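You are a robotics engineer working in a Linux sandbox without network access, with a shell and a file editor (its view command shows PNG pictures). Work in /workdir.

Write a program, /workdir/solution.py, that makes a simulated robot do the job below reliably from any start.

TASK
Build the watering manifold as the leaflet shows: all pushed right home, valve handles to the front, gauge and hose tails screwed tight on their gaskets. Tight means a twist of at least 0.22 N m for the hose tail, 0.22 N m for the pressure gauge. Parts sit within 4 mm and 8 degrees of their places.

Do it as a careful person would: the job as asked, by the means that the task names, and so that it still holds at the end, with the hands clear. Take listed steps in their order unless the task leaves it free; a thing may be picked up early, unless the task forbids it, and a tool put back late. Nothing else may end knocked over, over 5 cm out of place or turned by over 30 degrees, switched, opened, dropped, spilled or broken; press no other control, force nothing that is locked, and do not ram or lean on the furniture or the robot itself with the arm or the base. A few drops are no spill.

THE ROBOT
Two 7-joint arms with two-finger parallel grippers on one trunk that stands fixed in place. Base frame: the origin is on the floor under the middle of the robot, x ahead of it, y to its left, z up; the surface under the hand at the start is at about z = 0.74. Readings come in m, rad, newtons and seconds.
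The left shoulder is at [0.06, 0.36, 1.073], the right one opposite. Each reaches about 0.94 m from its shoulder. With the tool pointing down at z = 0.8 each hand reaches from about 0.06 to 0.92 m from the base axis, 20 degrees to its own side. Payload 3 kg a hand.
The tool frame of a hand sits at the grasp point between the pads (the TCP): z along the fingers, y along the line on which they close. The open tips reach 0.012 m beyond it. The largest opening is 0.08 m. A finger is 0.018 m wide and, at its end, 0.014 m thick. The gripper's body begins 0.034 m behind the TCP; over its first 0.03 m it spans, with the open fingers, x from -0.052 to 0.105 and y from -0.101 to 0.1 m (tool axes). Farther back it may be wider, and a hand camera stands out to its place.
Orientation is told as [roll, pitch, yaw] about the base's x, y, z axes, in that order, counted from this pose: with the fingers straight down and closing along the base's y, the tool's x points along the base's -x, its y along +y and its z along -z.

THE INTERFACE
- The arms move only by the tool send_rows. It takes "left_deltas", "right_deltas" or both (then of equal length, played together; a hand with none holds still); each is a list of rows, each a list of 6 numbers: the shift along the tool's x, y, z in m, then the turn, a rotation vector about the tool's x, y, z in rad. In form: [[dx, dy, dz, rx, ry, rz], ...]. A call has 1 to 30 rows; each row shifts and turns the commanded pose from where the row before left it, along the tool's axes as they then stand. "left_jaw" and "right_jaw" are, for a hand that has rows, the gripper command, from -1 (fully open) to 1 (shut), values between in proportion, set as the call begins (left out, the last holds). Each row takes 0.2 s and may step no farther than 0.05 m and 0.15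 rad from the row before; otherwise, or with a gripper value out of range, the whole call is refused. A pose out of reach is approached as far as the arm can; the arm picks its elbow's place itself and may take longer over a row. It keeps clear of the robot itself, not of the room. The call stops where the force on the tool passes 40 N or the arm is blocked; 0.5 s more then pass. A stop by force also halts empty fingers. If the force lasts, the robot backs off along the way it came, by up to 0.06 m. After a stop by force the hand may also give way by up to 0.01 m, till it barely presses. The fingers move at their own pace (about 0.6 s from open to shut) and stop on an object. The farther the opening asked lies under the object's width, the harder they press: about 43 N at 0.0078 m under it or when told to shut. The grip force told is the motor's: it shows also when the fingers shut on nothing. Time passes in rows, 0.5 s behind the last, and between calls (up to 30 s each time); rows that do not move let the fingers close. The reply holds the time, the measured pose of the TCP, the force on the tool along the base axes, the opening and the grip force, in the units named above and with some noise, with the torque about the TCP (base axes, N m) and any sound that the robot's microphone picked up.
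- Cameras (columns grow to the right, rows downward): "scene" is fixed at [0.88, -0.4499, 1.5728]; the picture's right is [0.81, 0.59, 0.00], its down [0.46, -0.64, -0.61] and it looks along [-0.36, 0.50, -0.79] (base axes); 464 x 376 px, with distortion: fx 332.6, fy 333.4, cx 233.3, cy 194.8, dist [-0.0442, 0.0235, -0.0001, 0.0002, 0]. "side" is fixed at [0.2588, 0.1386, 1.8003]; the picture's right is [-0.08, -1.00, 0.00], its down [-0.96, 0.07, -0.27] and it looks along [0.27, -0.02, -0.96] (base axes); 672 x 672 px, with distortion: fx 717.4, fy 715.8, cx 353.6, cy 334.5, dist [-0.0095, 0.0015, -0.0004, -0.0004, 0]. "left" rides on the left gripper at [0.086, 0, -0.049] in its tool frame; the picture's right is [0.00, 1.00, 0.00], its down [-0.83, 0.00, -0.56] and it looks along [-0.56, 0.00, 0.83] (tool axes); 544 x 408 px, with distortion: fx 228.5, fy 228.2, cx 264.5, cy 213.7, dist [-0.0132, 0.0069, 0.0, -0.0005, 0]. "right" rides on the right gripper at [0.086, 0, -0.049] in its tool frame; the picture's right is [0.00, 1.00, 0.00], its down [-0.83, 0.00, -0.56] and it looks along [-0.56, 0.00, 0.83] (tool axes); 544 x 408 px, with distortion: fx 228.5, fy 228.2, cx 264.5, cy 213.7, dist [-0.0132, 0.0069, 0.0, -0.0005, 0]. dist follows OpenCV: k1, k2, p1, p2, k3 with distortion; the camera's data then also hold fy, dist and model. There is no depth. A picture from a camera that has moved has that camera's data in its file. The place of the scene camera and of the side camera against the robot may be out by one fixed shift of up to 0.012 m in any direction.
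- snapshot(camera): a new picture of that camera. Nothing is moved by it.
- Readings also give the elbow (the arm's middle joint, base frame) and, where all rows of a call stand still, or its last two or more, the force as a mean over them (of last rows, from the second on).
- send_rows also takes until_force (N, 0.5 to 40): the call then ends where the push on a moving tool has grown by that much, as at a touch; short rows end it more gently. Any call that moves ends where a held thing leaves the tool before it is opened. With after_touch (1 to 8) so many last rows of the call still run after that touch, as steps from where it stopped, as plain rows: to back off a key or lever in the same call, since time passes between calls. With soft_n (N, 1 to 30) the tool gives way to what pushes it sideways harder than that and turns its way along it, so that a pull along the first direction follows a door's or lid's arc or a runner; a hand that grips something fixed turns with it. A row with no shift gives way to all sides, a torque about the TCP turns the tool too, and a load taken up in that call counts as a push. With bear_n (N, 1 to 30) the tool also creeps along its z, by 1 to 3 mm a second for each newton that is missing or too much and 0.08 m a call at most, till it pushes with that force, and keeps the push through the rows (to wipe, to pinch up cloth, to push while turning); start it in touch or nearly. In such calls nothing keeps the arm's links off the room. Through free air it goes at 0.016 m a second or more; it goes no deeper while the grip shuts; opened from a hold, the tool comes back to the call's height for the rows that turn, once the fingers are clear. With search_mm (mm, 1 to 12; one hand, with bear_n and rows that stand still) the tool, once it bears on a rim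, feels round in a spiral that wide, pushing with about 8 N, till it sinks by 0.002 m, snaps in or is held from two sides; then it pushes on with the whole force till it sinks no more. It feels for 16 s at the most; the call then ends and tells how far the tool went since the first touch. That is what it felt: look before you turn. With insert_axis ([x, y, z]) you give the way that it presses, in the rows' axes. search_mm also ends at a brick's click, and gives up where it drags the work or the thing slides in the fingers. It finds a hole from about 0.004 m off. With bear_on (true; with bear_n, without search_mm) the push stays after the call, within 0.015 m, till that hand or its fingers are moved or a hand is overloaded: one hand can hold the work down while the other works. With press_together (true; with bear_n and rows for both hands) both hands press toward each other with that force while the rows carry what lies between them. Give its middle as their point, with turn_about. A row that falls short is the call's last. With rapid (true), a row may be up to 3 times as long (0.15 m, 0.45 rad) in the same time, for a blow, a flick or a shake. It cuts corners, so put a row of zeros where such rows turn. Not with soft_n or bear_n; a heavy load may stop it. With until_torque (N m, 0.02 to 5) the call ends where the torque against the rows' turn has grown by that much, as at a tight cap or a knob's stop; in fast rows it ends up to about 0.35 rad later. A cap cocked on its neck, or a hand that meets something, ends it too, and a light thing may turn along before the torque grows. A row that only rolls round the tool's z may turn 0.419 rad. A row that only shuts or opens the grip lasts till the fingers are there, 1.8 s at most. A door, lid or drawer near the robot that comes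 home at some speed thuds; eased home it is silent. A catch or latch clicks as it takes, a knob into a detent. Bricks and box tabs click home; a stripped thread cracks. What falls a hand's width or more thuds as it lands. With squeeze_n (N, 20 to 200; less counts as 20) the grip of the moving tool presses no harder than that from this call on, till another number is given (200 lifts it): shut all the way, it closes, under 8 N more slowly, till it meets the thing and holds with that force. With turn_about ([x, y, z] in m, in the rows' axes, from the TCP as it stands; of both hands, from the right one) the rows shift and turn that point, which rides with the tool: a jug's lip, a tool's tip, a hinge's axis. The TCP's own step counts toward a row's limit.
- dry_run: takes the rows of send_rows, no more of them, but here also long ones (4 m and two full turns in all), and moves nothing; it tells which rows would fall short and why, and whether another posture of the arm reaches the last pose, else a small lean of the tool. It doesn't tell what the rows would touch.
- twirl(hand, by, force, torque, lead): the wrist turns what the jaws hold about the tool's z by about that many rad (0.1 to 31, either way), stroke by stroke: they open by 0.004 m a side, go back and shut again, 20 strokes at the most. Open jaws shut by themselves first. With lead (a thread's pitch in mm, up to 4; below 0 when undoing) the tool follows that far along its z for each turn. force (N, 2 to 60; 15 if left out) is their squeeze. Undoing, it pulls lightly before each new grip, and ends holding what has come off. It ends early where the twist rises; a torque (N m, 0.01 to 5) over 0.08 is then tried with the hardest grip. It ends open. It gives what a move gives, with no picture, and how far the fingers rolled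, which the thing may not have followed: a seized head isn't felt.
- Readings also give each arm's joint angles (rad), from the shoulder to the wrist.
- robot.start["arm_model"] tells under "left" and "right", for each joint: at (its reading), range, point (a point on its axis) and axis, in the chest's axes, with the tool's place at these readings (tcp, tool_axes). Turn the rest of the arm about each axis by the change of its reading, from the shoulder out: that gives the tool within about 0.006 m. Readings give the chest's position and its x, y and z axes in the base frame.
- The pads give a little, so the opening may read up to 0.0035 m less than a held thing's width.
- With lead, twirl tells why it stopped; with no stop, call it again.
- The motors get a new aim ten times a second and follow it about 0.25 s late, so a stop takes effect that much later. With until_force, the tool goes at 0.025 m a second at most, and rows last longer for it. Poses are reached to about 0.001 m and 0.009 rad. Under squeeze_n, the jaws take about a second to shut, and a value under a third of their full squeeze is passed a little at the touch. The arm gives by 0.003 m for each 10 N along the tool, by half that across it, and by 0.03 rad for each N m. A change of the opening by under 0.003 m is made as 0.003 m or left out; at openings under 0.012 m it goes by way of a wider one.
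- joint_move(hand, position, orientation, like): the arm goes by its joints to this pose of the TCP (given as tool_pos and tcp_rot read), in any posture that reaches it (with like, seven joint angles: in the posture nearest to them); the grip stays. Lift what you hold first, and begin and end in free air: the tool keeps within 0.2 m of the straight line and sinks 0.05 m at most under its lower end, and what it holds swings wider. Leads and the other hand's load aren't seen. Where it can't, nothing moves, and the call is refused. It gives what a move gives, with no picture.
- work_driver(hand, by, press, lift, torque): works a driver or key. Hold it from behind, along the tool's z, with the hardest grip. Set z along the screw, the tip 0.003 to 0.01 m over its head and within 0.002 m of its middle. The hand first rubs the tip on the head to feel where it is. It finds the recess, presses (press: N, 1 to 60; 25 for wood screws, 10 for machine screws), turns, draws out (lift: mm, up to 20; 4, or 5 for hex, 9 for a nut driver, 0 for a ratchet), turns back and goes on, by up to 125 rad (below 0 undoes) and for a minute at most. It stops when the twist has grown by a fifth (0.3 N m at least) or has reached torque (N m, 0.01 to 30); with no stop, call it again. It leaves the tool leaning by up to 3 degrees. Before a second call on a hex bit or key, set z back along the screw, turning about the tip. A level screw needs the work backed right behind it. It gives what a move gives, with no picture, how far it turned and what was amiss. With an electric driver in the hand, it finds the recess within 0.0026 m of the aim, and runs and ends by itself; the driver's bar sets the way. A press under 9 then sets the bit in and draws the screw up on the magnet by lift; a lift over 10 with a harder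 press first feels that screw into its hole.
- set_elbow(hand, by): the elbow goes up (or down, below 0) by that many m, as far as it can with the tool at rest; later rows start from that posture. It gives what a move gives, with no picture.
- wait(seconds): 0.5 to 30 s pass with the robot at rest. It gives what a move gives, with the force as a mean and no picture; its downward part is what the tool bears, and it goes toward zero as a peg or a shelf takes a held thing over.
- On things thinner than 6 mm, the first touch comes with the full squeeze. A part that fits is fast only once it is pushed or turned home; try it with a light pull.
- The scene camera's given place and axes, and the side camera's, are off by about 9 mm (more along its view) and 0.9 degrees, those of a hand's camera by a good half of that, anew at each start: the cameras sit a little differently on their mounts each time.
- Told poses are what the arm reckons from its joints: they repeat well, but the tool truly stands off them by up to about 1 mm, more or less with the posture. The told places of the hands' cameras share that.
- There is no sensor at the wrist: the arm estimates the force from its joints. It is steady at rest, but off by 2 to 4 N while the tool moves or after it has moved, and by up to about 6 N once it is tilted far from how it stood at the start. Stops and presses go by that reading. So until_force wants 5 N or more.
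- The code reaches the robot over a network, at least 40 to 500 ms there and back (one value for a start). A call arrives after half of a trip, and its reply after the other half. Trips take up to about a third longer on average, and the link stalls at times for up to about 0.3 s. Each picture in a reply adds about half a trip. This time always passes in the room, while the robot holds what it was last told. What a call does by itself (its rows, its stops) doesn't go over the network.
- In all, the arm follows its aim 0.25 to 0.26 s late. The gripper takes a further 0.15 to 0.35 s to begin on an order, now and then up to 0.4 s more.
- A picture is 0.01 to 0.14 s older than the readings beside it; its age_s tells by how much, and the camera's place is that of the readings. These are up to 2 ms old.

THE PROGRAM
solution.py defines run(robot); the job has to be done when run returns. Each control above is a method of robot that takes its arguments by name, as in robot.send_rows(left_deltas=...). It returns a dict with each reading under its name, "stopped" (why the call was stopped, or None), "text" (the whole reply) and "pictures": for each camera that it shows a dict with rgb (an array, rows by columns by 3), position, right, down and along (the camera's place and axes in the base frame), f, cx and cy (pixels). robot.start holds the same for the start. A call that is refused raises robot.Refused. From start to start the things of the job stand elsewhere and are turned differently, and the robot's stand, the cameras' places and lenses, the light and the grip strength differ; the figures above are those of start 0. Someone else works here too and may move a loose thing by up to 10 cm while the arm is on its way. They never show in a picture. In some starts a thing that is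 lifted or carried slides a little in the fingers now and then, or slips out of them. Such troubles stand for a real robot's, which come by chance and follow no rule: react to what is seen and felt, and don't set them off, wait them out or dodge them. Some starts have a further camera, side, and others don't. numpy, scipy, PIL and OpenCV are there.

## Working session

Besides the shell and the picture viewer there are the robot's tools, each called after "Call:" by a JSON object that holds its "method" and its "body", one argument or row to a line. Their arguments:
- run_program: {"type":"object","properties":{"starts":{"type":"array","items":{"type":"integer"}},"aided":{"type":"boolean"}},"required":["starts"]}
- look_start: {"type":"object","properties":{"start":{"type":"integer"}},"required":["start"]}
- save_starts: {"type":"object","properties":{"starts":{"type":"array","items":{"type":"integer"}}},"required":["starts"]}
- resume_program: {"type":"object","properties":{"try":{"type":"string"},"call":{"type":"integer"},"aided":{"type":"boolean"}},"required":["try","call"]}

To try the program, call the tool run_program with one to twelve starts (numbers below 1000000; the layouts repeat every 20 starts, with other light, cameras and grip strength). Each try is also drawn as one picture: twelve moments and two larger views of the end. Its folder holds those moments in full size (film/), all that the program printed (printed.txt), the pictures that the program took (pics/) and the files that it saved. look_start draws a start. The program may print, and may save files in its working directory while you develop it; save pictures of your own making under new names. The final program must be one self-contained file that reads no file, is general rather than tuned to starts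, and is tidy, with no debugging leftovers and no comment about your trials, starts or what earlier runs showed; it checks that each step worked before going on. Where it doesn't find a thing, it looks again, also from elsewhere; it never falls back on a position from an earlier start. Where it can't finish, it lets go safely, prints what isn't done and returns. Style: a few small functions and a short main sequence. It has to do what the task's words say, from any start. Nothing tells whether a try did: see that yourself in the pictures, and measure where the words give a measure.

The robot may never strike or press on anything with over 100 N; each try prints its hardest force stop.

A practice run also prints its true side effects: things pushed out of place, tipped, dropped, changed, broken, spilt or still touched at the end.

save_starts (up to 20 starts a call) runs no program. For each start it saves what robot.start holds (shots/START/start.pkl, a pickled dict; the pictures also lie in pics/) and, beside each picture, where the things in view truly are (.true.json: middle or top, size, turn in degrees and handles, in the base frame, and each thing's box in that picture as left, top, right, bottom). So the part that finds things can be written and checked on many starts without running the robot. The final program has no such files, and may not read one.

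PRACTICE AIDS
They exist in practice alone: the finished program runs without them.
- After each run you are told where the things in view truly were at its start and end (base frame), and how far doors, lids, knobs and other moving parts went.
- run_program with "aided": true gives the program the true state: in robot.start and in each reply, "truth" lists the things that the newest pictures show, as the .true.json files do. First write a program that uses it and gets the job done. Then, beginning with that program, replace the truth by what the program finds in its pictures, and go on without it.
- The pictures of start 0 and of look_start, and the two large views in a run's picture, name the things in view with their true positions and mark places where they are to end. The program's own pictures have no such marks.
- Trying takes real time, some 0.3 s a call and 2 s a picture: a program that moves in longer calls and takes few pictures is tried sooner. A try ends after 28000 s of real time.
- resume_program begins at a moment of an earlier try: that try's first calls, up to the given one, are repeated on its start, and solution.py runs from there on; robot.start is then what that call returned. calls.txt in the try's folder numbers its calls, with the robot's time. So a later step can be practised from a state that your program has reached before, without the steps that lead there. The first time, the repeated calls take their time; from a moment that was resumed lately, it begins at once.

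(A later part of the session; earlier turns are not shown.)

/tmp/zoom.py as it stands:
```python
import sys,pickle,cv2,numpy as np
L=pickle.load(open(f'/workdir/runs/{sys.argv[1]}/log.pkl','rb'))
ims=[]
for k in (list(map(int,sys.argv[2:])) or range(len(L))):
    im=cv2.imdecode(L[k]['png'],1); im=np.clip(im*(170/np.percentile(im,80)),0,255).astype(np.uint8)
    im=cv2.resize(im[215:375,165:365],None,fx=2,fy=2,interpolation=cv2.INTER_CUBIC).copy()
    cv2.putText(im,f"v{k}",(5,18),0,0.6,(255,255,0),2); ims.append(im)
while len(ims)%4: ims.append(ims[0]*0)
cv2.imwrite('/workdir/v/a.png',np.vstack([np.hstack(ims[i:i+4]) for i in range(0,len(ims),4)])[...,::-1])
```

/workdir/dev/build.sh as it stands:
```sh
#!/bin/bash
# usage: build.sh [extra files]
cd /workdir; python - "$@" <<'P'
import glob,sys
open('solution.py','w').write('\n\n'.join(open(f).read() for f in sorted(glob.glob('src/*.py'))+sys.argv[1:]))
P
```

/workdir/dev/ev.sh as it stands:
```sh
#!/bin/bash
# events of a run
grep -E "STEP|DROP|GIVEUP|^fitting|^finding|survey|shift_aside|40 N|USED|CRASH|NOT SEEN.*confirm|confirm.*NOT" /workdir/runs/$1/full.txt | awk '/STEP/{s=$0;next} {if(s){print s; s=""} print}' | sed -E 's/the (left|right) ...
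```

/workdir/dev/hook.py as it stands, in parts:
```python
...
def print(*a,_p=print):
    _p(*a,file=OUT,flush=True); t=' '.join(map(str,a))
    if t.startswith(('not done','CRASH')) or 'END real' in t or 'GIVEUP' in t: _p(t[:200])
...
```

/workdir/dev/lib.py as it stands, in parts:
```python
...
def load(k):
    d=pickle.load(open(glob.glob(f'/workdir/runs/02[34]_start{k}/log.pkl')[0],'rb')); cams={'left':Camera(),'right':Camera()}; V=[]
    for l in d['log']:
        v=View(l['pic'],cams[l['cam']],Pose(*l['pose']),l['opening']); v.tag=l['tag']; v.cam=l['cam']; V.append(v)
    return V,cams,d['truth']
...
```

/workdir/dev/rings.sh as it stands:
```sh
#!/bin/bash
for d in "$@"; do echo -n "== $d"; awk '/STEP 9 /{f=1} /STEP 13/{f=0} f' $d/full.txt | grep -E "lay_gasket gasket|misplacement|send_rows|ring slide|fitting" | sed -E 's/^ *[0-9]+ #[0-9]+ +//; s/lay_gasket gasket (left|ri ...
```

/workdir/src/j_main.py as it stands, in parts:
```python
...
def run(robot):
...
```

Call:
{"method": "resume_program", "body": {
  "try": "070_start28",
  "call": 428,
  "aided": true
}}

```text
start 28: the program ran to its end; ended at 842 s after 67 calls; force stops 0; side effects: none; picture: runs/080_start28/film.png
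truly, at the start (base frame, m): white riser middle [0.395, 0.488, 0.775], turned 111.0 degrees; red outlet valve middle [0.581, 0.393, 0.778], turned -91.0 degrees; black gasket middle [0.394, 0.26, 0.761], turned -86.0 degrees; white riser middle [0.27, 0.3, 0.775], turned 148.0 degrees; blue outlet valve middle [0.576, 0.477, 0.778], turned -126.0 degrees; black gasket middle [0.399, 0.196, 0.761], turned -86.0 degrees; white riser middle [0.583, 0.053, 0.775], turned 68.0 degrees; yellow outlet valve middle [0.385, 0.386, 0.778], turned -112.0 degrees; black gasket middle [0.404, 0.131, 0.761], turned -86.0 degrees; white riser middle [0.616, 0.206, 0.775], turned 164.0 degrees; threaded adaptor middle [0.426, -0.015, 0.765], turned -126.0 degrees; black gasket middle [0.409, 0.066, 0.761], turned -86.0 degrees; grey stop end middle [0.36, -0.142, 0.754], turned -18.0 degrees; hose tail middle [0.27, 0.156, 0.761], turned -77.0 degrees; hose tail middle [0.322, 0.045, 0.754], turned 81.0 degrees; hose tail middle [0.298, -0.043, 0.754], turned -73.0 degrees
truly, at the end (base frame, m): white riser middle [0.518, 0.008, 0.83], turned 51.0 degrees; red outlet valve middle [0.507, 0.293, 0.879], turned -91.0 degrees; black gasket middle [0.394, 0.26, 0.761], turned -86.0 degrees; white riser middle [0.518, 0.103, 0.83], turned 135.0 degrees; blue outlet valve middle [0.508, 0.197, 0.879], turned -91.0 degrees; black gasket middle [0.519, 0.103, 0.905], turned -76.0 degrees; white riser middle [0.518, 0.292, 0.83], turned 83.0 degrees; yellow outlet valve middle [0.507, 0.103, 0.879], turned -90.0 degrees; black gasket middle [0.518, 0.197, 0.905], turned -77.0 degrees; white riser middle [0.518, 0.197, 0.83], turned 164.0 degrees; threaded adaptor middle [0.518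, 0.008, 0.866], turned -110.0 degrees; black gasket middle [0.518, 0.292, 0.905], turned -105.0 degrees; grey stop end middle [0.518, -0.059, 0.776], turned -180.0 degrees; hose tail middle [0.27, 0.156, 0.761], turned -77.0 degrees; hose tail middle [0.322, 0.045, 0.754], turned 81.0 degrees; hose tail middle [0.298, -0.043, 0.754], turned -73.0 degrees
 842 #365 END real 149
```

```bash
cd /workdir; grep -hE "RESULT|CRASH|pinch" runs/07[789]_start28/full.txt runs/080_start28/full.txt | cut -c1-150
```

```text
 752 #299 RESULT hook costs [1.2 0.6]
RESULT (2.5, 0, 0) natural 0.8 -0.7 0.1 held z 7 t1 free z 0 t0
 798 #333 RESULT hook costs [0.6 0.6]
RESULT (-2.5, 0, 0) natural -0.1 -0.2 0.7 held z 6 t11 free z 0 t0
 842 #365 RESULT hook costs [0.6 0.6]
RESULT (2, -1, 1.5) natural -0.1 -0.2 0.0 held z 8 t15 free z 8 t15
 752 #299 RESULT hook costs [1.5 0.6]
RESULT (0, 0, 2.5) natural 0.8 -0.7 0.1 held z 8 t4 free z 0 t0
 803 #338 RESULT hook costs [1.  0.7]
RESULT (2, 1, -2) natural -0.8 0.5 0.2 held z 9 t18 free z 9 t19
 854 #376 RESULT hook costs [1.  0.8]
RESULT (-2, 1, 1.5) natural 0.2 -0.9 0.2 held z 10 t6 free z 0 t0
 752 #299 RESULT hook costs [2.4 0.8]
RESULT (-3, -1, -2) natural 0.8 -0.7 0.1 held z 6 t1 free z 0 t0
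 798 #333 RESULT hook costs [0.5 0.6]
RESULT (-3, 0, 1) natural -0.4 0.6 0.1 held z 7 t11 free z 0 t0
 850 #375 RESULT hook costs [0.8 0.8]
RESULT (0, 0, 0) natural 0.2 -0.2 0.0 held z 6 t12 free z 0 t0
 752 #299 RESULT hook costs [1.6 0.9]
RESULT (0, -2, -1) natural 0.8 -0.7 0.1 held z 8 t6 free z 0 t0
 797 #333 RESULT hook costs [0.7 0.6]
RESULT (3, 1, 1) natural -0.2 0.2 0.2 held z 6 t9 free z 0 t0
RESULT (0, 0, -3) trouble the gasket could not be held lightly
```

```bash
cd /workdir; tail -8 runs/080_start28/full.txt | cut -c1-250; grep -h "ring slide" runs/06[6-9]*/full.txt runs/07*/full.txt runs/08*/full.txt | awk '{print $6}' | sort -n | uniq -c | tr '\n' ';'; echo; grep -h "SHORT try_move pinch" runs/06[6-9]*/full.txt runs/07*/full.txt runs/08*/full.txt | cut -c1-220
```

```text
 806 #339     let go gap 5.8 main
 810 #342 v8 free tcp [ 4.9  1.1 61.7] ring(tool xy, z) [-1.3  0.1  0. ] t0 w 49.8 F 0.1
RESULT (3, 1, 1) natural -0.2 0.2 0.2 held z 6 t9 free z 0 t0
 810 #342 main gasket right  tilt 0>0 cost 1.4 tilts 0 0 yaws 4 29 [394.3 260.3 760.7] -> [517.9   7.  879. ]
 814 #345   v9 take gasket met 0.86 [393.2 260.7 760.7] d [-1.1  0.4  0. ] [0. 0. 0.] true [0.394, 0.26, 0.761] y-86 t0
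 832 #358   v10 ring slide 12 w 0.0327 F 1.5
RESULT (0, 0, -3) trouble the gasket could not be held lightly
 842 #365 END real 149
     13 -2;     86 -1;     59 0;      3 inf;     11 1;      4 2;      1 3;      3 4;      1 12;
 900 #507     SHORT try_move pinch take 7 from [398.  197.  766.9] to [398.1 196.3 779.7] err [-0.3 -1.5 -4.1] [-0.2  0.2  0.1] F [ 1.6 -0.7 -4.2] w 0.0339 q [ 0.8  0.8  0.3  1.8 -0.3  0.6  0.6]
 983 #568     SHORT try_move pinch take 7 from [393.2 260.9 767.2] to [393.5 260.5 779.7] err [ 0.3 -2.  -5.5] [ 0.4  0.1 -0.1] F [ 0.9 -0.2 -0.2] w 0.0336 q [ 0.9  0.9  0.2  1.5 -0.2  0.7  1.1]
```

```bash
cd /workdir; python /tmp/zoom.py 080_start28 10; python - <<'E'
import pickle,cv2,numpy as np
a=cv2.imread('/workdir/v/a.png')[:,:400]
import subprocess
subprocess.run('python /tmp/zoom.py 070_start28 91 88 74',shell=True); b=cv2.imread('/workdir/v/a.png')[:,:1200]
cv2.imwrite('/workdir/v/a.png',np.hstack([a,b]))
L=pickle.load(open('/workdir/runs/080_start28/log.pkl','rb')); print([ (t['centre'],t['tilt'],t['yaw']) for t in L[10]['truth'] if 'gasket' in t['name']], L[10]['pose'][0])
E
tail -22 runs/080_start28/calls.txt | tr '\n' ';'; grep -h "pinch w" runs/06[6-9]*/full.txt runs/07*/full.txt | awk '{print $5,$7}' | sort | uniq -c | tr '\n' ';'
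```

```text
[([0.394, 0.26, 0.761], 0, -86.0), ([0.519, 0.103, 0.905], 0, -76.0), ([0.518, 0.197, 0.905], 0, -77.0), ([0.518, 0.292, 0.905], 0, -105.0)] [0.3928 0.2603 0.7791]
474 814.1 s send_rows;475 814.3 s snapshot;476 815.5 s send_rows;477 818.2 s send_rows;478 819.1 s send_rows;479 820.1 s send_rows;480 821.5 s send_rows;481 823.0 s send_rows;482 824.2 s send_rows;483 825.3 s send_rows;484 826.6 s wait;485 827.9 s wait;486 829.1 s wait;487 831.9 s send_rows;488 832.1 s snapshot;489 833.3 s send_rows;490 834.2 s send_rows;491 836.1 s send_rows;492 837.1 s send_rows;493 838.4 s send_rows;494 840.4 s send_rows;495 842.1 s send_rows;      1 0.0330 0.0;      3 0.0330 0.1;      1 0.0330 40.1;      1 0.0330 40.3;      1 0.0332 23.5;      1 0.0337 0.0;      2 0.0337 0.1;      1 0.0337 0.2;      7 0.0337 0.3;      4 0.0337 0.4;      4 0.0337 0.5;      1 0.0337 2.0;      1 0.0337 2.1;      1 0.0337 2.2;      1 0.0337 2.3;      4 0.0338 0.1;     10 0.0338 0.2;     10 0.0338 0.3;     12 0.0338 0.4;      9 0.0338 0.5;      1 0.0338 2.4;      2 0.0339 0.2;      3 0.0339 0.3;      1 0.0339 0.4;      2 0.0339 0.5;      2 0.0339 1.7;      1 0.0339 1.8;      1 0.0339 1.9;      1 0.0339 2.0;      1 0.0339 2.1;      1 0.0339 2.3;      2 0.0340 0.0;      2 0.0340 0.1;      1 0.0347 0.0;      2 0.0350 0.0;      2 0.0350 0.1;
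```

View /workdir/v/a.png

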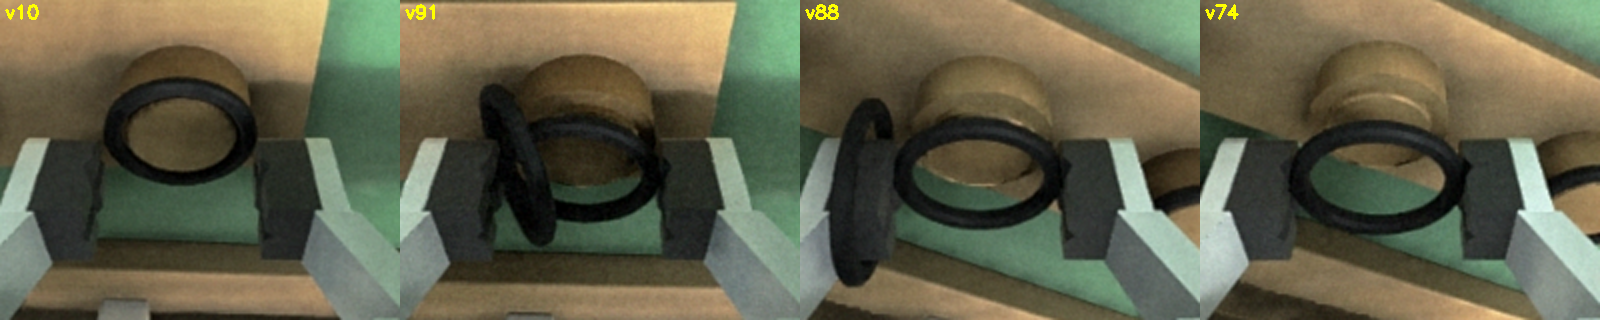

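```bash
cd /workdir; cp -r src /tmp/src_080; grep -nE '^.{121,}$' src/*.py | cut -c1-60; dev/build.sh dev/hook.py
```

```text
(no output)
```

Call:
{"method": "run_program", "body": {
  "starts": [39,28,41,46],
  "aided": true
}}

```text
start 39: the program ran to its end; ended at 1622 s after 684 calls; force stops 0; side effects: none; picture: runs/081_start39/film.png
truly, at the start (base frame, m): white riser middle [0.622, 0.284, 0.775], turned -42.0 degrees; red outlet valve middle [0.549, 0.453, 0.778], turned -111.0 degrees; black gasket middle [0.401, 0.292, 0.761], turned -84.0 degrees; white riser middle [0.273, 0.298, 0.775], turned -52.0 degrees; blue outlet valve middle [0.293, 0.401, 0.778], turned -141.0 degrees; black gasket middle [0.407, 0.227, 0.761], turned -84.0 degrees; white riser middle [0.453, 0.563, 0.775], turned -143.0 degrees; yellow outlet valve middle [0.437, 0.39, 0.778], turned -84.0 degrees; black gasket middle [0.413, 0.162, 0.761], turned -84.0 degrees; white riser middle [0.58, 0.141, 0.775], turned 144.0 degrees; threaded adaptor middle [0.569, -0.069, 0.765], turned -75.0 degrees; black gasket middle [0.42, 0.097, 0.761], turned -84.0 degrees; grey stop end middle [0.651, -0.043, 0.754], turned -53.0 degrees; hose tail middle [0.291, 0.105, 0.761], turned -117.0 degrees; hose tail middle [0.283, 0.025, 0.754], turned -73.0 degrees; hose tail middle [0.437, 0.01, 0.761], turned -107.0 degrees
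truly, at the end (base frame, m): white riser middle [0.518, 0.008, 0.83], turned -61.0 degrees; red outlet valve middle [0.507, 0.293, 0.879], turned -90.0 degrees; black gasket middle [0.517, 0.198, 0.905], turned -76.0 degrees; white riser middle [0.518, 0.102, 0.83], turned -61.0 degrees; blue outlet valve middle [0.507, 0.198, 0.879], turned -90.0 degrees; black gasket middle [0.518, 0.008, 0.879], turned -60.0 degrees; white riser middle [0.518, 0.292, 0.83], turned 168.0 degrees; yellow outlet valve middle [0.507, 0.103, 0.879], turned -91.0 degrees; black gasket middle [0.517, 0.102, 0.905], turned -117.0 degrees; white riser middle [0.518, 0.198, 0.83], turned 150.0 degrees; threaded adaptor middle [0.518, 0.008, 0.866], turned -76.0 degrees; black gasket middle [0.517, 0.293, 0.905], turned -144.0 degrees; grey stop end middle [0.518, -0.058, 0.776], turned -180.0 degrees; hose tail middle [0.518, 0.198, 0.928], turned -145.0 degrees; hose tail middle [0.518, 0.102, 0.928], turned 46.0 degrees; hose tail middle [0.518, 0.293, 0.928], turned -172.0 degrees
1622 #684 END real 2743

start 28: the program ran to its end; ended at 1979 s after 836 calls; force stops 0; side effects: none; picture: runs/081_start28/film.png
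truly, at the start (base frame, m): white riser middle [0.395, 0.488, 0.775], turned 111.0 degrees; red outlet valve middle [0.581, 0.393, 0.778], turned -91.0 degrees; black gasket middle [0.394, 0.26, 0.761], turned -86.0 degrees; white riser middle [0.27, 0.3, 0.775], turned 148.0 degrees; blue outlet valve middle [0.576, 0.477, 0.778], turned -126.0 degrees; black gasket middle [0.399, 0.196, 0.761], turned -86.0 degrees; white riser middle [0.583, 0.053, 0.775], turned 68.0 degrees; yellow outlet valve middle [0.385, 0.386, 0.778], turned -112.0 degrees; black gasket middle [0.404, 0.131, 0.761], turned -86.0 degrees; white riser middle [0.616, 0.206, 0.775], turned 164.0 degrees; threaded adaptor middle [0.426, -0.015, 0.765], turned -126.0 degrees; black gasket middle [0.409, 0.066, 0.761], turned -86.0 degrees; grey stop end middle [0.36, -0.142, 0.754], turned -18.0 degrees; hose tail middle [0.27, 0.156, 0.761], turned -77.0 degrees; hose tail middle [0.322, 0.045, 0.754], turned 81.0 degrees; hose tail middle [0.298, -0.043, 0.754], turned -73.0 degrees
truly, at the end (base frame, m): white riser middle [0.518, 0.007, 0.83], turned 39.0 degrees; red outlet valve middle [0.507, 0.292, 0.879], turned -90.0 degrees; black gasket middle [0.518, 0.007, 0.879], turned -48.0 degrees; white riser middle [0.518, 0.102, 0.83], turned 135.0 degrees; blue outlet valve middle [0.507, 0.197, 0.879], turned -90.0 degrees; black gasket middle [0.518, 0.102, 0.905], turned -77.0 degrees; white riser middle [0.518, 0.292, 0.83], turned 88.0 degrees; yellow outlet valve middle [0.507, 0.102, 0.879], turned -91.0 degrees; black gasket middle [0.518, 0.197, 0.905], turned -75.0 degrees; white riser middle [0.518, 0.197, 0.83], turned 165.0 degrees; threaded adaptor middle [0.518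, 0.007, 0.866], turned -105.0 degrees; black gasket middle [0.518, 0.292, 0.905], turned -105.0 degrees; grey stop end middle [0.518, -0.059, 0.776], turned -180.0 degrees; hose tail middle [0.518, 0.292, 0.928], turned -106.0 degrees; hose tail middle [0.518, 0.102, 0.928], turned -27.0 degrees; hose tail middle [0.518, 0.197, 0.928], turned 89.0 degrees
1979 #836 END real 3060

start 41: the program ran to its end; ended at 2086 s after 1104 calls; force stops 0; side effects: none; picture: runs/081_start41/film.png
truly, at the start (base frame, m): white riser middle [0.579, 0.435, 0.775], turned 105.0 degrees; red outlet valve middle [0.803, 0.438, 0.778], turned -119.0 degrees; black gasket middle [0.554, 0.276, 0.761], turned -90.0 degrees; white riser middle [0.756, 0.289, 0.775], turned -179.0 degrees; blue outlet valve middle [0.592, 0.489, 0.778], turned 92.0 degrees; black gasket middle [0.554, 0.211, 0.761], turned -90.0 degrees; white riser middle [0.412, 0.27, 0.775], turned -59.0 degrees; yellow outlet valve middle [0.458, 0.36, 0.778], turned 144.0 degrees; black gasket middle [0.554, 0.146, 0.761], turned -90.0 degrees; white riser middle [0.539, 0.358, 0.775], turned -54.0 degrees; threaded adaptor middle [0.569, -0.05, 0.765], turned -144.0 degrees; black gasket middle [0.555, 0.081, 0.761], turned -90.0 degrees; grey stop end middle [0.458, -0.097, 0.754], turned 175.0 degrees; hose tail middle [0.464, 0.116, 0.761], turned -121.0 degrees; hose tail middle [0.467, 0.042, 0.754], turned -85.0 degrees; hose tail middle [0.564, -0.121, 0.754], turned 31.0 degrees
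truly, at the end (base frame, m): white riser middle [0.668, 0.008, 0.83], turned 30.0 degrees; red outlet valve middle [0.657, 0.292, 0.879], turned -90.0 degrees; black gasket middle [0.668, 0.293, 0.905], turned -75.0 degrees; white riser middle [0.668, 0.197, 0.83], turned -166.0 degrees; blue outlet valve middle [0.657, 0.197, 0.879], turned -91.0 degrees; black gasket middle [0.668, 0.102, 0.905], turned -135.0 degrees; white riser middle [0.668, 0.102, 0.83], turned -90.0 degrees; yellow outlet valve middle [0.657, 0.103, 0.879], turned -92.0 degrees; black gasket middle [0.667, 0.007, 0.879], turned -90.0 degrees; white riser middle [0.668, 0.293, 0.83], turned -75.0 degrees; threaded adaptor middle [0.668, 0.007, 0.866], turned -129.0 degrees; black gasket middle [0.668, 0.197, 0.905], turned -107.0 degrees; grey stop end middle [0.668, -0.059, 0.776], turned 0.0 degrees; hose tail middle [0.668, 0.292, 0.928], turned -32.0 degrees; hose tail middle [0.165, -0.076, 0.06], turned 106.0 degrees; hose tail middle [0.668, 0.197, 0.928], turned -53.0 degrees
not done: hose tail, gauge
2086 #1104 END real 2984

start 46: the program ran to its end; ended at 1733 s after 698 calls; force stops 0; side effects: none; picture: runs/081_start46/film.png
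truly, at the start (base frame, m): white riser middle [0.393, 0.191, 0.775], turned -115.0 degrees; red outlet valve middle [0.727, 0.195, 0.778], turned -70.0 degrees; black gasket middle [0.501, 0.041, 0.761], turned -84.0 degrees; white riser middle [0.642, 0.251, 0.775], turned 84.0 degrees; blue outlet valve middle [0.477, 0.322, 0.778], turned -113.0 degrees; black gasket middle [0.508, -0.024, 0.761], turned -84.0 degrees; white riser middle [0.464, 0.249, 0.775], turned -106.0 degrees; yellow outlet valve middle [0.569, 0.246, 0.778], turned -94.0 degrees; black gasket middle [0.515, -0.088, 0.761], turned -84.0 degrees; white riser middle [0.705, -0.016, 0.775], turned -32.0 degrees; threaded adaptor middle [0.667, -0.275, 0.765], turned -155.0 degrees; black gasket middle [0.522, -0.153, 0.761], turned -84.0 degrees; grey stop end middle [0.765, -0.209, 0.754], turned -76.0 degrees; hose tail middle [0.372, -0.01, 0.761], turned -110.0 degrees; hose tail middle [0.387, -0.127, 0.754], turned -117.0 degrees; hose tail middle [0.453, -0.262, 0.761], turned -64.0 degrees
truly, at the end (base frame, m): white riser middle [0.618, 0.047, 0.83], turned -150.0 degrees; red outlet valve middle [0.607, 0.142, 0.879], turned -91.0 degrees; black gasket middle [0.618, 0.142, 0.905], turned -105.0 degrees; white riser middle [0.618, -0.143, 0.83], turned 14.0 degrees; blue outlet valve middle [0.607, 0.047, 0.879], turned -91.0 degrees; black gasket middle [0.618, -0.048, 0.905], turned -106.0 degrees; white riser middle [0.618, -0.048, 0.83], turned -135.0 degrees; yellow outlet valve middle [0.608, -0.047, 0.879], turned -91.0 degrees; black gasket middle [0.618, -0.142, 0.879], turned -57.0 degrees; white riser middle [0.618, 0.142, 0.83], turned -15.0 degrees; threaded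 adaptor middle [0.617, -0.143, 0.866], turned -106.0 degrees; black gasket middle [0.618, 0.047, 0.905], turned -105.0 degrees; grey stop end middle [0.618, -0.208, 0.776], turned 180.0 degrees; hose tail middle [0.618, 0.142, 0.928], turned -143.0 degrees; hose tail middle [0.618, -0.048, 0.928], turned 61.0 degrees; hose tail middle [0.618, 0.047, 0.928], turned -65.0 degrees
1733 #698 END real 2857
```

```bash
cd /workdir; dev/ev.sh 081_start41 200 | head -30; dev/ev.sh 081_start28 170; dev/ev.sh 081_start39 170;  dev/ev.sh 081_start46 170; dev/rings.sh runs/081*
```

```text
 76 #41 survey 17 [] v9
 76 #41 STEP 0 stop end
 76 #41 shift_aside gauge left tilt 0>0 cost 0.3 tilts 0 0  [ 666.7 -132.4 740. ] -> [455.9 200. 741. ]
1025 #595 STEP 14 hose tail
1025 #595 shift_aside hose tail left tilt 112>25 cost 1.9 tilts 54 31  [465.3 62.4 762.5] -> [ 424. -146.4 748.1]
fitting the hose tail: the part has slipped out of the left hand
1123 #656 survey 16 [] v81
1123 #656 shift_aside hose tail right tilt 112>112 cost 0.3 tilts 0 0  [ 546.6 -131.7 762.5] -> [462.6 -50.2 763.5]
1160 #670 shift_aside hose tail left tilt 112>25 cost 1.9 tilts 26 59  [462.6 -50.2 763.5] -> [422.7 58.4 748.1]
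1381 #738 STEP 15 hose tail
fitting the hose tail: no hose tail is in sight
1442 #773 survey 16 [] v103
fitting the hose tail: no hose tail is in sight
1506 #805 survey 16 [] v115
fitting the hose tail: no hose tail is in sight
1566 #837 survey 16 [] v127
fitting the hose tail: no hose tail is in sight
1628 #869 survey 16 [] v139
fitting the hose tail: no hose tail is in sight
1690 #901 survey 16 [] v151
fitting the hose tail: no hose tail is in sight
1750 #933 survey 16 [] v163
fitting the hose tail: no hose tail is in sight
1817 #965 survey 16 [] v175
fitting the hose tail: no hose tail is in sight
1884 #1000 survey 16 [] v187
fitting the hose tail: no hose tail is in sight
1944 #1032 survey 16 [] v199
fitting the hose tail: no hose tail is in sight
2008 #1064 survey 16 [] v211
 81 #43 survey 17 [] v10
 81 #43 STEP 0 stop end
 81 #43 shift_aside gauge left tilt 0>0 cost 0.3 tilts 0 0  [ 512.5 -122.1 740. ] -> [ 376. -311.9 741. ]
 349 #182 STEP 6 blue valve
fitting the blue valve: the blue valve is not where it was
 406 #218 survey 17 [] v49
1088 #567 STEP 14 hose tail
1088 #567 shift_aside hose tail left tilt 112>25 cost 1.9 tilts 54 31  [291.4 -24.1 762.5] -> [ 391.7 -109.1 748.1]
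1359 #644 STEP 15 hose tail
1359 #644 shift_aside hose tail left tilt 112>25 cost 2.0 tilts 27 59  [317.4 24.7 762.5] -> [376. -81.6 748.1]
fitting the hose tail: the hose tail is not seen in its place
1679 #745 survey 17 ['hose tail [517. 104. 925.1] t0 true [0.518, 0.102, 0.928] y-27 t0'] v107
 75 #43 survey 17 [] v10
 75 #43 STEP 0 stop end
 75 #43 shift_aside adaptor left tilt 0>0 cost 0.3 tilts 0 0  [568.7 -67.8 740. ] -> [300. -95.9 741. ]
 329 #177 STEP 6 blue valve
 356 #191 v48 held blue valve [-0.2 0.3 -0.4 0.1] 0.13 [ 0.1 -0.9 14.1 5.6] 0.48 USED true-nominal(tool) [ 6.7 0.1 11.5] t0 F26.1
1165 #550 STEP 15 hose tail
1165 #550 shift_aside hose tail left tilt 112>25 cost 1.9 tilts 55 31  [277.1 44.4 762.5] -> [304.7 -91. 748.1]
 83 #43 survey 17 [] v10
 83 #43 STEP 0 stop end
 83 #43 shift_aside gauge right tilt 0>0 cost 0.3 tilts 0 0  [ 588.8 -307.7 740. ] -> [387.9 96. 741. ]
 128 #57 shift_aside adaptor right tilt 0>0 cost 0.3 tilts 0 0  [ 667. -275.6 740. ] -> [484. 156. 741.]
1284 #577 STEP 15 hose tail
1284 #577 shift_aside hose tail left tilt 112>25 cost 2.0 tilts 55 31  [ 396. -108.4 762.5] -> [477.8 182.5 748.1]
== runs/081_start28
 left y-45 s-2 s-2 mis [-0.2 0.6 0. ] z919.2 z919.1 
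 right y44 s-1 s0 mis [-0.9 0. 0. ] z918.9 z918.8 
 right y44 s0 s0 mis [-0.8 0.5 0. ] z918.8 z918.6 
 right y29 s0 s0 mis [-0.8 0.4 0. ] z893. z892.9 

== runs/081_start39
 left y-44 s-1 s-1 mis [ 0.2 -0.1 0. ] z918.8 z918.8 
 right y45 s0 s-1 mis [-0.8 -0.4 0. ] z919. z918.9 
 left y-44 s1 s-1 mis [-0.2 0.1 0. ] z919. z918.8 
 right y30 s-1 s-1 mis [-1. 0.1 0. ] z892.9 z892.9 

== runs/081_start41
 left y14 s-2 s-1 mis [0. 0. 0.] z918.5 z918.6 
 left y-45 s-1 s0 mis [0.1 0.2 0. ] z918.6 z918.7 
 left y-45 s-1 s0 mis [0. 0.8 0. ] z918.7 z918.6 
 right y29 s-1 s0 mis [ 0.5 -0. 0. ] z893.1 z893.1 

== runs/081_start46
 left y-45 s-1 s0 mis [-0.3 0.4 0. ] z918.9 z918.8 
 right y14 s-1 s-1 mis [ 0.1 -0.2 0. ] z918.4 z918.5 
 right y14 s-1 s-1 mis [ 0.1 -0.3 0. ] z918.7 z918.5 
 right y29 s-1 s0 mis [ 0.3 -0.8 -0. ] z892.7 z892.6 
```

```bash
cd /workdir; wc -l src/*.py; ls runs | tail -8; grep -n "left the tool" runs/081_start41/full.txt | cut -c1-300
```

```text
   70 src/a_head.py
  153 src/b_shapes.py
  150 src/c_view.py
  173 src/d_arm.py
  163 src/e_find.py
   91 src/f_bench.py
  222 src/g_plan.py
  177 src/h_look.py
  322 src/i_work.py
   57 src/j_main.py
 1578 total
077_start28
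078_start28
079_start28
080_start28
081_start28
081_start39
081_start41
081_start46
161:1073 #623     send_rows left [527.2 -61.3 871.2] F [-0.6, -1.1, -0.3] w 0.0253 stopped in row 5 (left hand): the held thing left the tool 
```

```bash
cd /workdir; cat src/i_work.py
```

```text
# ---------------------------------------------------------------- handling the parts

def take(bench, plan):
    """Goes to a part, looks at it from close by, closes on it and lifts it, unless it is on its stem already."""
    arm, thing = plan.arm, plan.thing
    travel(bench, arm, (thing.pose @ plan.grip).moved(UP * 0.06), plan.opening)
    view = arm.look()
    check_unmoved(bench, view)
    locate(thing, view)
    arm.move((thing.pose @ plan.grip).moved(UP * 0.045))
    arm.move(thing.pose @ plan.grip, 0.005, until_force=10)
    (pinch if thing.name == 'gasket' else grasp)(plan)
    if not thing.mounted:
        arm.load = plan
        arm.move(arm.aim.moved(UP * 0.02), 0.005)


def grasp(plan):
    """Grips a rigid part, and notes how it looks in the hand."""
    arm, thing = plan.arm, plan.thing
    for _ in range(3):
        arm.jaws(0)
        if arm.read('grip_force') > 10:
            break
    if not plan.holds():
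        raise Trouble(f'the fingers did not close on the {thing.name}')
    plan.grip = thing.pose.inverse() @ arm.pose
    plan.seeming, _ = in_hand(arm.look(), plan, np.zeros(4), (0.002, 0.002, 0.002, 0.02))


def reach_round(plan):
    """Centres the fingers on a gasket, with their tips well past it, or else just off what it lies on."""
    arm, ring = plan.arm, plan.thing
    pose = ring.pose @ plan.grip
    arm.settle(pose)
    sink = (ring.pose.pos - pose.pos) @ pose.axis - KINDS['gasket'].height
    if sink > 0.002:
        arm.try_move(pose @ frame(z=sink), 0.002, until_force=6)
        plan.grip = plan.grip @ frame(z=(arm.pose.pos - pose.pos) @ pose.axis - 0.0004)
        arm.settle(ring.pose @ plan.grip)


def pinch(plan):
    """Lifts a gasket, held so lightly that it stays round and does not creep out.

    The jaws move in whole millimetres from where they stand: after a firm grip, going off and back leaves a light one.
    """
    reach_round(plan)
    arm, pose = plan.arm, plan.thing.pose @ plan.grip
    for asked in ((0.032, 0.032, 0.033, 0.031) if kind(plan.thing) is KINDS['gasket'] else (0.035, 0.034, 0.033)) * 2:
        arm.move(pose, opening=0.04)
        width = arm.jaws(asked)
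        if arm.read('grip_force') > 2:
            arm.jaws(width + 0.005)
            arm.jaws(width)
        if 0.5 < steady_grip(arm) < 1.7:
            arm.try_move(pose.moved(UP * 0.014), 0.002)
            slide = gasket_slide(arm.look(), plan)
            if slide < 0.003:
                return
            arm.try_move(pose.moved(UP * min(slide, 0.014)), 0.002)  # sets it down again without pressing on it
            break
    raise Trouble('the gasket could not be held lightly')


def steady_grip(arm):
    forces = []
    for _ in range(3):
        arm.call('wait', seconds=0.5)
        forces.append(arm.read('grip_force'))
    return np.mean(forces)


def let_go(arm):
    """Opens the fingers and lifts them off the part."""
    arm.jaws(min(arm.read('width') + PLAY, OPEN))
    arm.load = None
    arm.move(arm.aim.moved(UP * 0.05), 0.01)


def put_down(bench, plan):
    """Sets the held part on the table."""
    travel(bench, plan.arm, plan.seat(0.03))
    plan.arm.try_move(plan.seat(), 0.005, until_force=8)
    let_go(plan.arm)
    plan.thing.pose = frame(*plan.goal.pos[:2], TABLE, plan.goal.yaw) if 0.01 < plan.goal.tilt < 0.7 else plan.goal


def shift_aside(bench, things, busy=()):
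    """Moves the first of those things that can be moved to a free spot, if need be anyhow, or else a neighbour."""
    def distance(part):
        return min((np.linalg.norm(part.middle - thing.middle) for thing in things), default=np.inf)

    movable = [part for part in sorted(bench.loose(), key=distance)
               if not part.mounted and kind(part) != KINDS['gasket']]
    choices = [(thing, thing.vague) for thing in things if thing in movable]
    choices += [(thing, not anyhow) for thing, anyhow in choices if thing.pose.tilt > 1 and thing.name != 'gasket']
    choices += [(part, part.vague) for part in movable if part not in things and distance(part) < 0.12]
    for thing, anyhow in choices:
        plan = plan_aside(bench, thing, busy, anyhow)
        if plan:
            take(bench, plan)
            put_down(bench, plan)
            return survey(bench) if anyhow or thing.vague else None
    raise Trouble('nothing can be shifted to make room')


def arrange(bench, name, home, arms, pitches=PITCHES):
    """A plan for bringing such a part home. What prevents that is moved first: a neighbour, or the part itself."""
    mounted = [thing for thing in bench.loose(name) if thing.mounted]
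    goals = [home] if mounted or 'valve' in name else [home @ spin for spin in SPINS]
    for _ in range(7):
        things = mounted or bench.loose(name)
        if not things:
            raise Trouble(f'no {name} is in sight')
        standing = [thing for thing in things if thing.pose.tilt < home.tilt + 0.3 and not thing.vague]
        plan = best_plan(bench, arms, standing, goals, home.axis, pitches)
        in_the_way = blockers(bench, plan.poses(), plan.opening, but=plan.thing) if plan else []
        if plan and not in_the_way:
            return plan
        shift_aside(bench, in_the_way + things, plan.poses() if plan else ())
    raise Trouble(f'there is no way to bring the {name} to its place')


def bring(bench, plan):
    """Carries the part to the stem that takes it."""
    travel(bench, plan.arm, plan.seat(kind(plan.thing).depth + 0.025))


def line_up(plan, stem):
    """Looks at the held part and the stem, and holds the one just before the other."""
    view = plan.arm.look()
    slide = gasket_slide(view, plan) if plan.thing.name == 'gasket' else None
    if slide == np.inf or not plan.holds():
        raise Trouble(f'the {plan.thing.name} is no longer held as it was taken')
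    if slide is None:
        check_grip(view, plan)
    else:
        plan.grip = plan.grip @ frame(z=-max(slide - 0.002, 0))
    plan.goal = plan.goal.moved(misplacement(stem, plan.goal, view))
    plan.arm.settle(plan.seat(kind(plan.thing).depth + 0.003))


def feel_in(plan, slack, force):
    """Slides the part on; if it is stopped more than slack from its seat, it feels round for the opening."""
    arm = plan.arm
    arm.try_move(plan.seat(0.002), 0.004, until_force=7)
    if plan.gap() > slack:
        arm.follow([arm.aim] * 2, bear_n=force, search_mm=5, insert_axis=(-plan.way @ arm.aim.rot).tolist())


def confirm(plan, home):
    """Looks whether the part sits in its place, and if so counts it as fitted."""
    seen = sighting(plan.thing.name, plan.goal, [plan.arm.look()])
    if not seen or not in_place(seen, plan.goal):
        raise Trouble(f'the {plan.thing.name} is not seen in its place')
    plan.thing.pose, plan.thing.mounted, plan.thing.fitted = home, True, True


def in_place(thing, home):
    turned = abs(wrap(thing.pose.yaw - home.yaw)) if 'valve' in thing.name else 0
    return np.linalg.norm(thing.pose.pos - home.pos) < 0.004 and turned < deg(5)


def push_on(bench, name, home, stem):
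    """Fits a part that is pushed home."""
    plan = arrange(bench, name, home, bench.arms)
    take(bench, plan)
    for _ in range(2):
        if plan.thing.mounted:
            plan.arm.move(plan.seat(plan.gap()))
        else:
            bring(bench, plan)
            line_up(plan, stem)
            feel_in(plan, 0.008, 20)
        plan.arm.try_move(plan.seat(-0.02), 0.002, until_force=25)
        if plan.gap() < 0.01:
            let_go(plan.arm)
            return confirm(plan, home)
        plan.arm.move(plan.seat(kind(plan.thing).depth + 0.01), 0.005)
    raise Trouble(f'the {name} does not go home')


def hook_on(bench, plan):
    """Slips the held gasket over the spigot.

    Level, it would catch on the rim and tip. So its one side is let down beside the spigot and drawn against it,
    and from there it is rolled on.
    """
    def path(hinge):
        return [Pose(plan.goal.pos + np.cross(UP, hinge) * aside + UP * out, turn(hinge * deg(tip)) @ plan.goal.rot)
                @ plan.grip for aside, out, tip in steps]

    low = max(0.011 - plan.grip.pos[2], 0.001)
    steps = (-0.005, 0.017, 0), (-0.005, 0.014, 17), (0.0035, 0.0115, 17), (0.003, 0.0085, 6), (0.002, low, 0)
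    paths = [path(plan.seat().rot[:, 1] * side) for side in (1, -1)]
    cost = costs(plan.arm, [poses[2] for poses in paths], UP, hand_boxes(plan.opening), [bench.points(bench.loose())])
    for pose in paths[cost.argmin()]:
        plan.arm.move(pose, 0.001)


def lay_gasket(bench, name, home, stem):
    """Puts a gasket over the spigot and strokes it down."""
    ring = next((ring for ring in bench.loose(name) if ring.mounted), None)
    if not ring:
        plan = arrange(bench, name, home, bench.arms, deg([0, -10, 10]))
        take(bench, plan)
        bring(bench, plan)
        line_up(plan, stem)
        hook_on(bench, plan)
        let_go(plan.arm)
        if not stroke_down(bench, plan.arm, plan.goal, stem):
            raise Trouble('the gasket is not on the spigot')
        ring = plan.thing
    ring.pose, ring.mounted, ring.fitted = home, True, True


def feel_for_gasket(bench, name, home, stem):
    """Feels whether a gasket has stayed on the spigot, and strokes it down. Returns it, or None."""
    arm = bench.arms[int(home.pos[1] < 0)]
    travel(bench, arm, hand(home.pos + UP * 0.06))
    stayed = stroke_down(bench, arm, home.moved(misplacement(stem, home, arm.look())), stem)
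    return Thing(name, home, mounted=True) if stayed else None


def stroke_down(bench, arm, home, stem):
    """Runs the fingertips down beside the spigot till, crosswise, they get as low as a flat gasket lets them.

    Tells whether there is a gasket: without one they get lower still.
    """
    top = home.pos + UP * 0.014
    yaws = bench.fixtures[0].pose.yaw + deg([45, -45])  # on these sides a finger does not meet a valve's handle
    yaws = [*sorted(yaws, key=lambda yaw: abs(np.cos(yaw - (arm.aim @ DOWN).yaw))), yaws.mean()]
    poses = [hand(top, yaw) for yaw in yaws]
    possible = np.isfinite(costs(arm, poses, UP, hand_boxes(0.045), [bench.points([stem])]))
    poses, flat = list(itertools.compress(poses, possible)), set()
    for pose in poses * 4:
        arm.move(pose.moved(UP * 0.025), opening=0.029)
        arm.settle(pose.moved(UP * 0.018))
        arm.try_move(pose.moved(-UP * 0.006), 0.002, until_force=6)
        gap = arm.pose.pos[2] - top[2]
        let_go(arm)
        flat = flat | {pose} if gap < 0.002 else set()
        if gap < -0.0022 or flat >= set(poses[:2]):
            return gap >= -0.0022
    raise Trouble('the gasket does not lie flat')


def set_on(bench, name, home, stem):
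    """Sets a part with a nut on its spigot. The thread takes it at the first touch, so it is never drawn back."""
    plan = arrange(bench, name, home, bench.arms)
    take(bench, plan)
    bring(bench, plan)
    line_up(plan, stem)
    plan.arm.load = None
    feel_in(plan, 0.0095, 8)
    plan.thing.pose, plan.thing.mounted = Pose(plan.goal.pos + UP * plan.gap(), home.rot), True
    let_go(plan.arm)


def choose_twirlers(bench, stem, nut, again):
    """The arms that may twirl the nut because the other one can hold the stem well; parts in its way are moved.

    If it is done again after a failure, the arms take turns.
    """
    for _ in range(4):
        for arm in bench.arms:
            park(bench, arm)
        ways = [hold_path(bench, arm, stem, nut) for arm in bench.arms]
        least, path = min(ways, key=lambda way: way[0])
        limit = SHIFT_COST if again else min(least + 0.8, SHIFT_COST)
        twirlers = [bench.other(arm) for arm, (cost, _) in zip(bench.arms, ways) if cost < limit]
        if twirlers:
            return [twirlers[bench.surveys % len(twirlers)]] if again else twirlers
        if path:
            shift_aside(bench, blockers(bench, path, holding_width(stem)), path)
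    raise Trouble(f'no hand can hold the {stem.name}')


@contextmanager
def holding(bench, arm, stem, nut):
    """Holds the stem for the time being. The hand comes and goes while the other one is out of its way."""
    other, passed = bench.other(arm), []
    park(bench, other)
    cost, path = hold_path(bench, arm, stem, nut)
    if cost >= SHIFT_COST:
        raise Trouble(f'the {arm.name} hand cannot get at the {stem.name}')
    travel(bench, arm, path[0], holding_width(stem))
    try:
        for pose in path[1:]:
            passed.append(arm.aim)
            arm.move(pose, 0.01 + 0.2 * apart(pose, path[-1]))
        arm.settle(path[-1])
        if arm.jaws(0) < 0.006:
            raise Trouble(f'the fingers did not close on the {stem.name}')
        arm.busy = True
        yield
    finally:
        with suppress(Trouble):
            let_go(other)
            park(bench, other)
        arm.busy = False
        arm.jaws(holding_width(stem))
        for pose in reversed(passed):
            arm.try_move(pose, 0.02)


def screw_on(bench, name, home, stem):
    """Fits a part with a nut: one hand twirls it tight while the other keeps the stem from turning along."""
    nut, again = Thing(name, home), any(part.mounted for part in bench.loose(name))
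    if not again:
        set_on(bench, name, home, stem)
    plan = arrange(bench, name, home, choose_twirlers(bench, stem, nut, again), PITCHES[:1])
    arm, stopped = plan.arm, ''
    with holding(bench, bench.other(arm), stem, nut):
        take(bench, plan)
        for _ in range(6):
            stopped = stopped or arm.call('twirl', hand=arm.name, by=9.5, force=20, torque=0.3, lead=1.8)
        if 'rose to the torque' not in stopped or plan.gap() > 0.005:
            raise Trouble(f'the {name} did not get tight')
        let_go(arm)
        confirm(plan, home)
```

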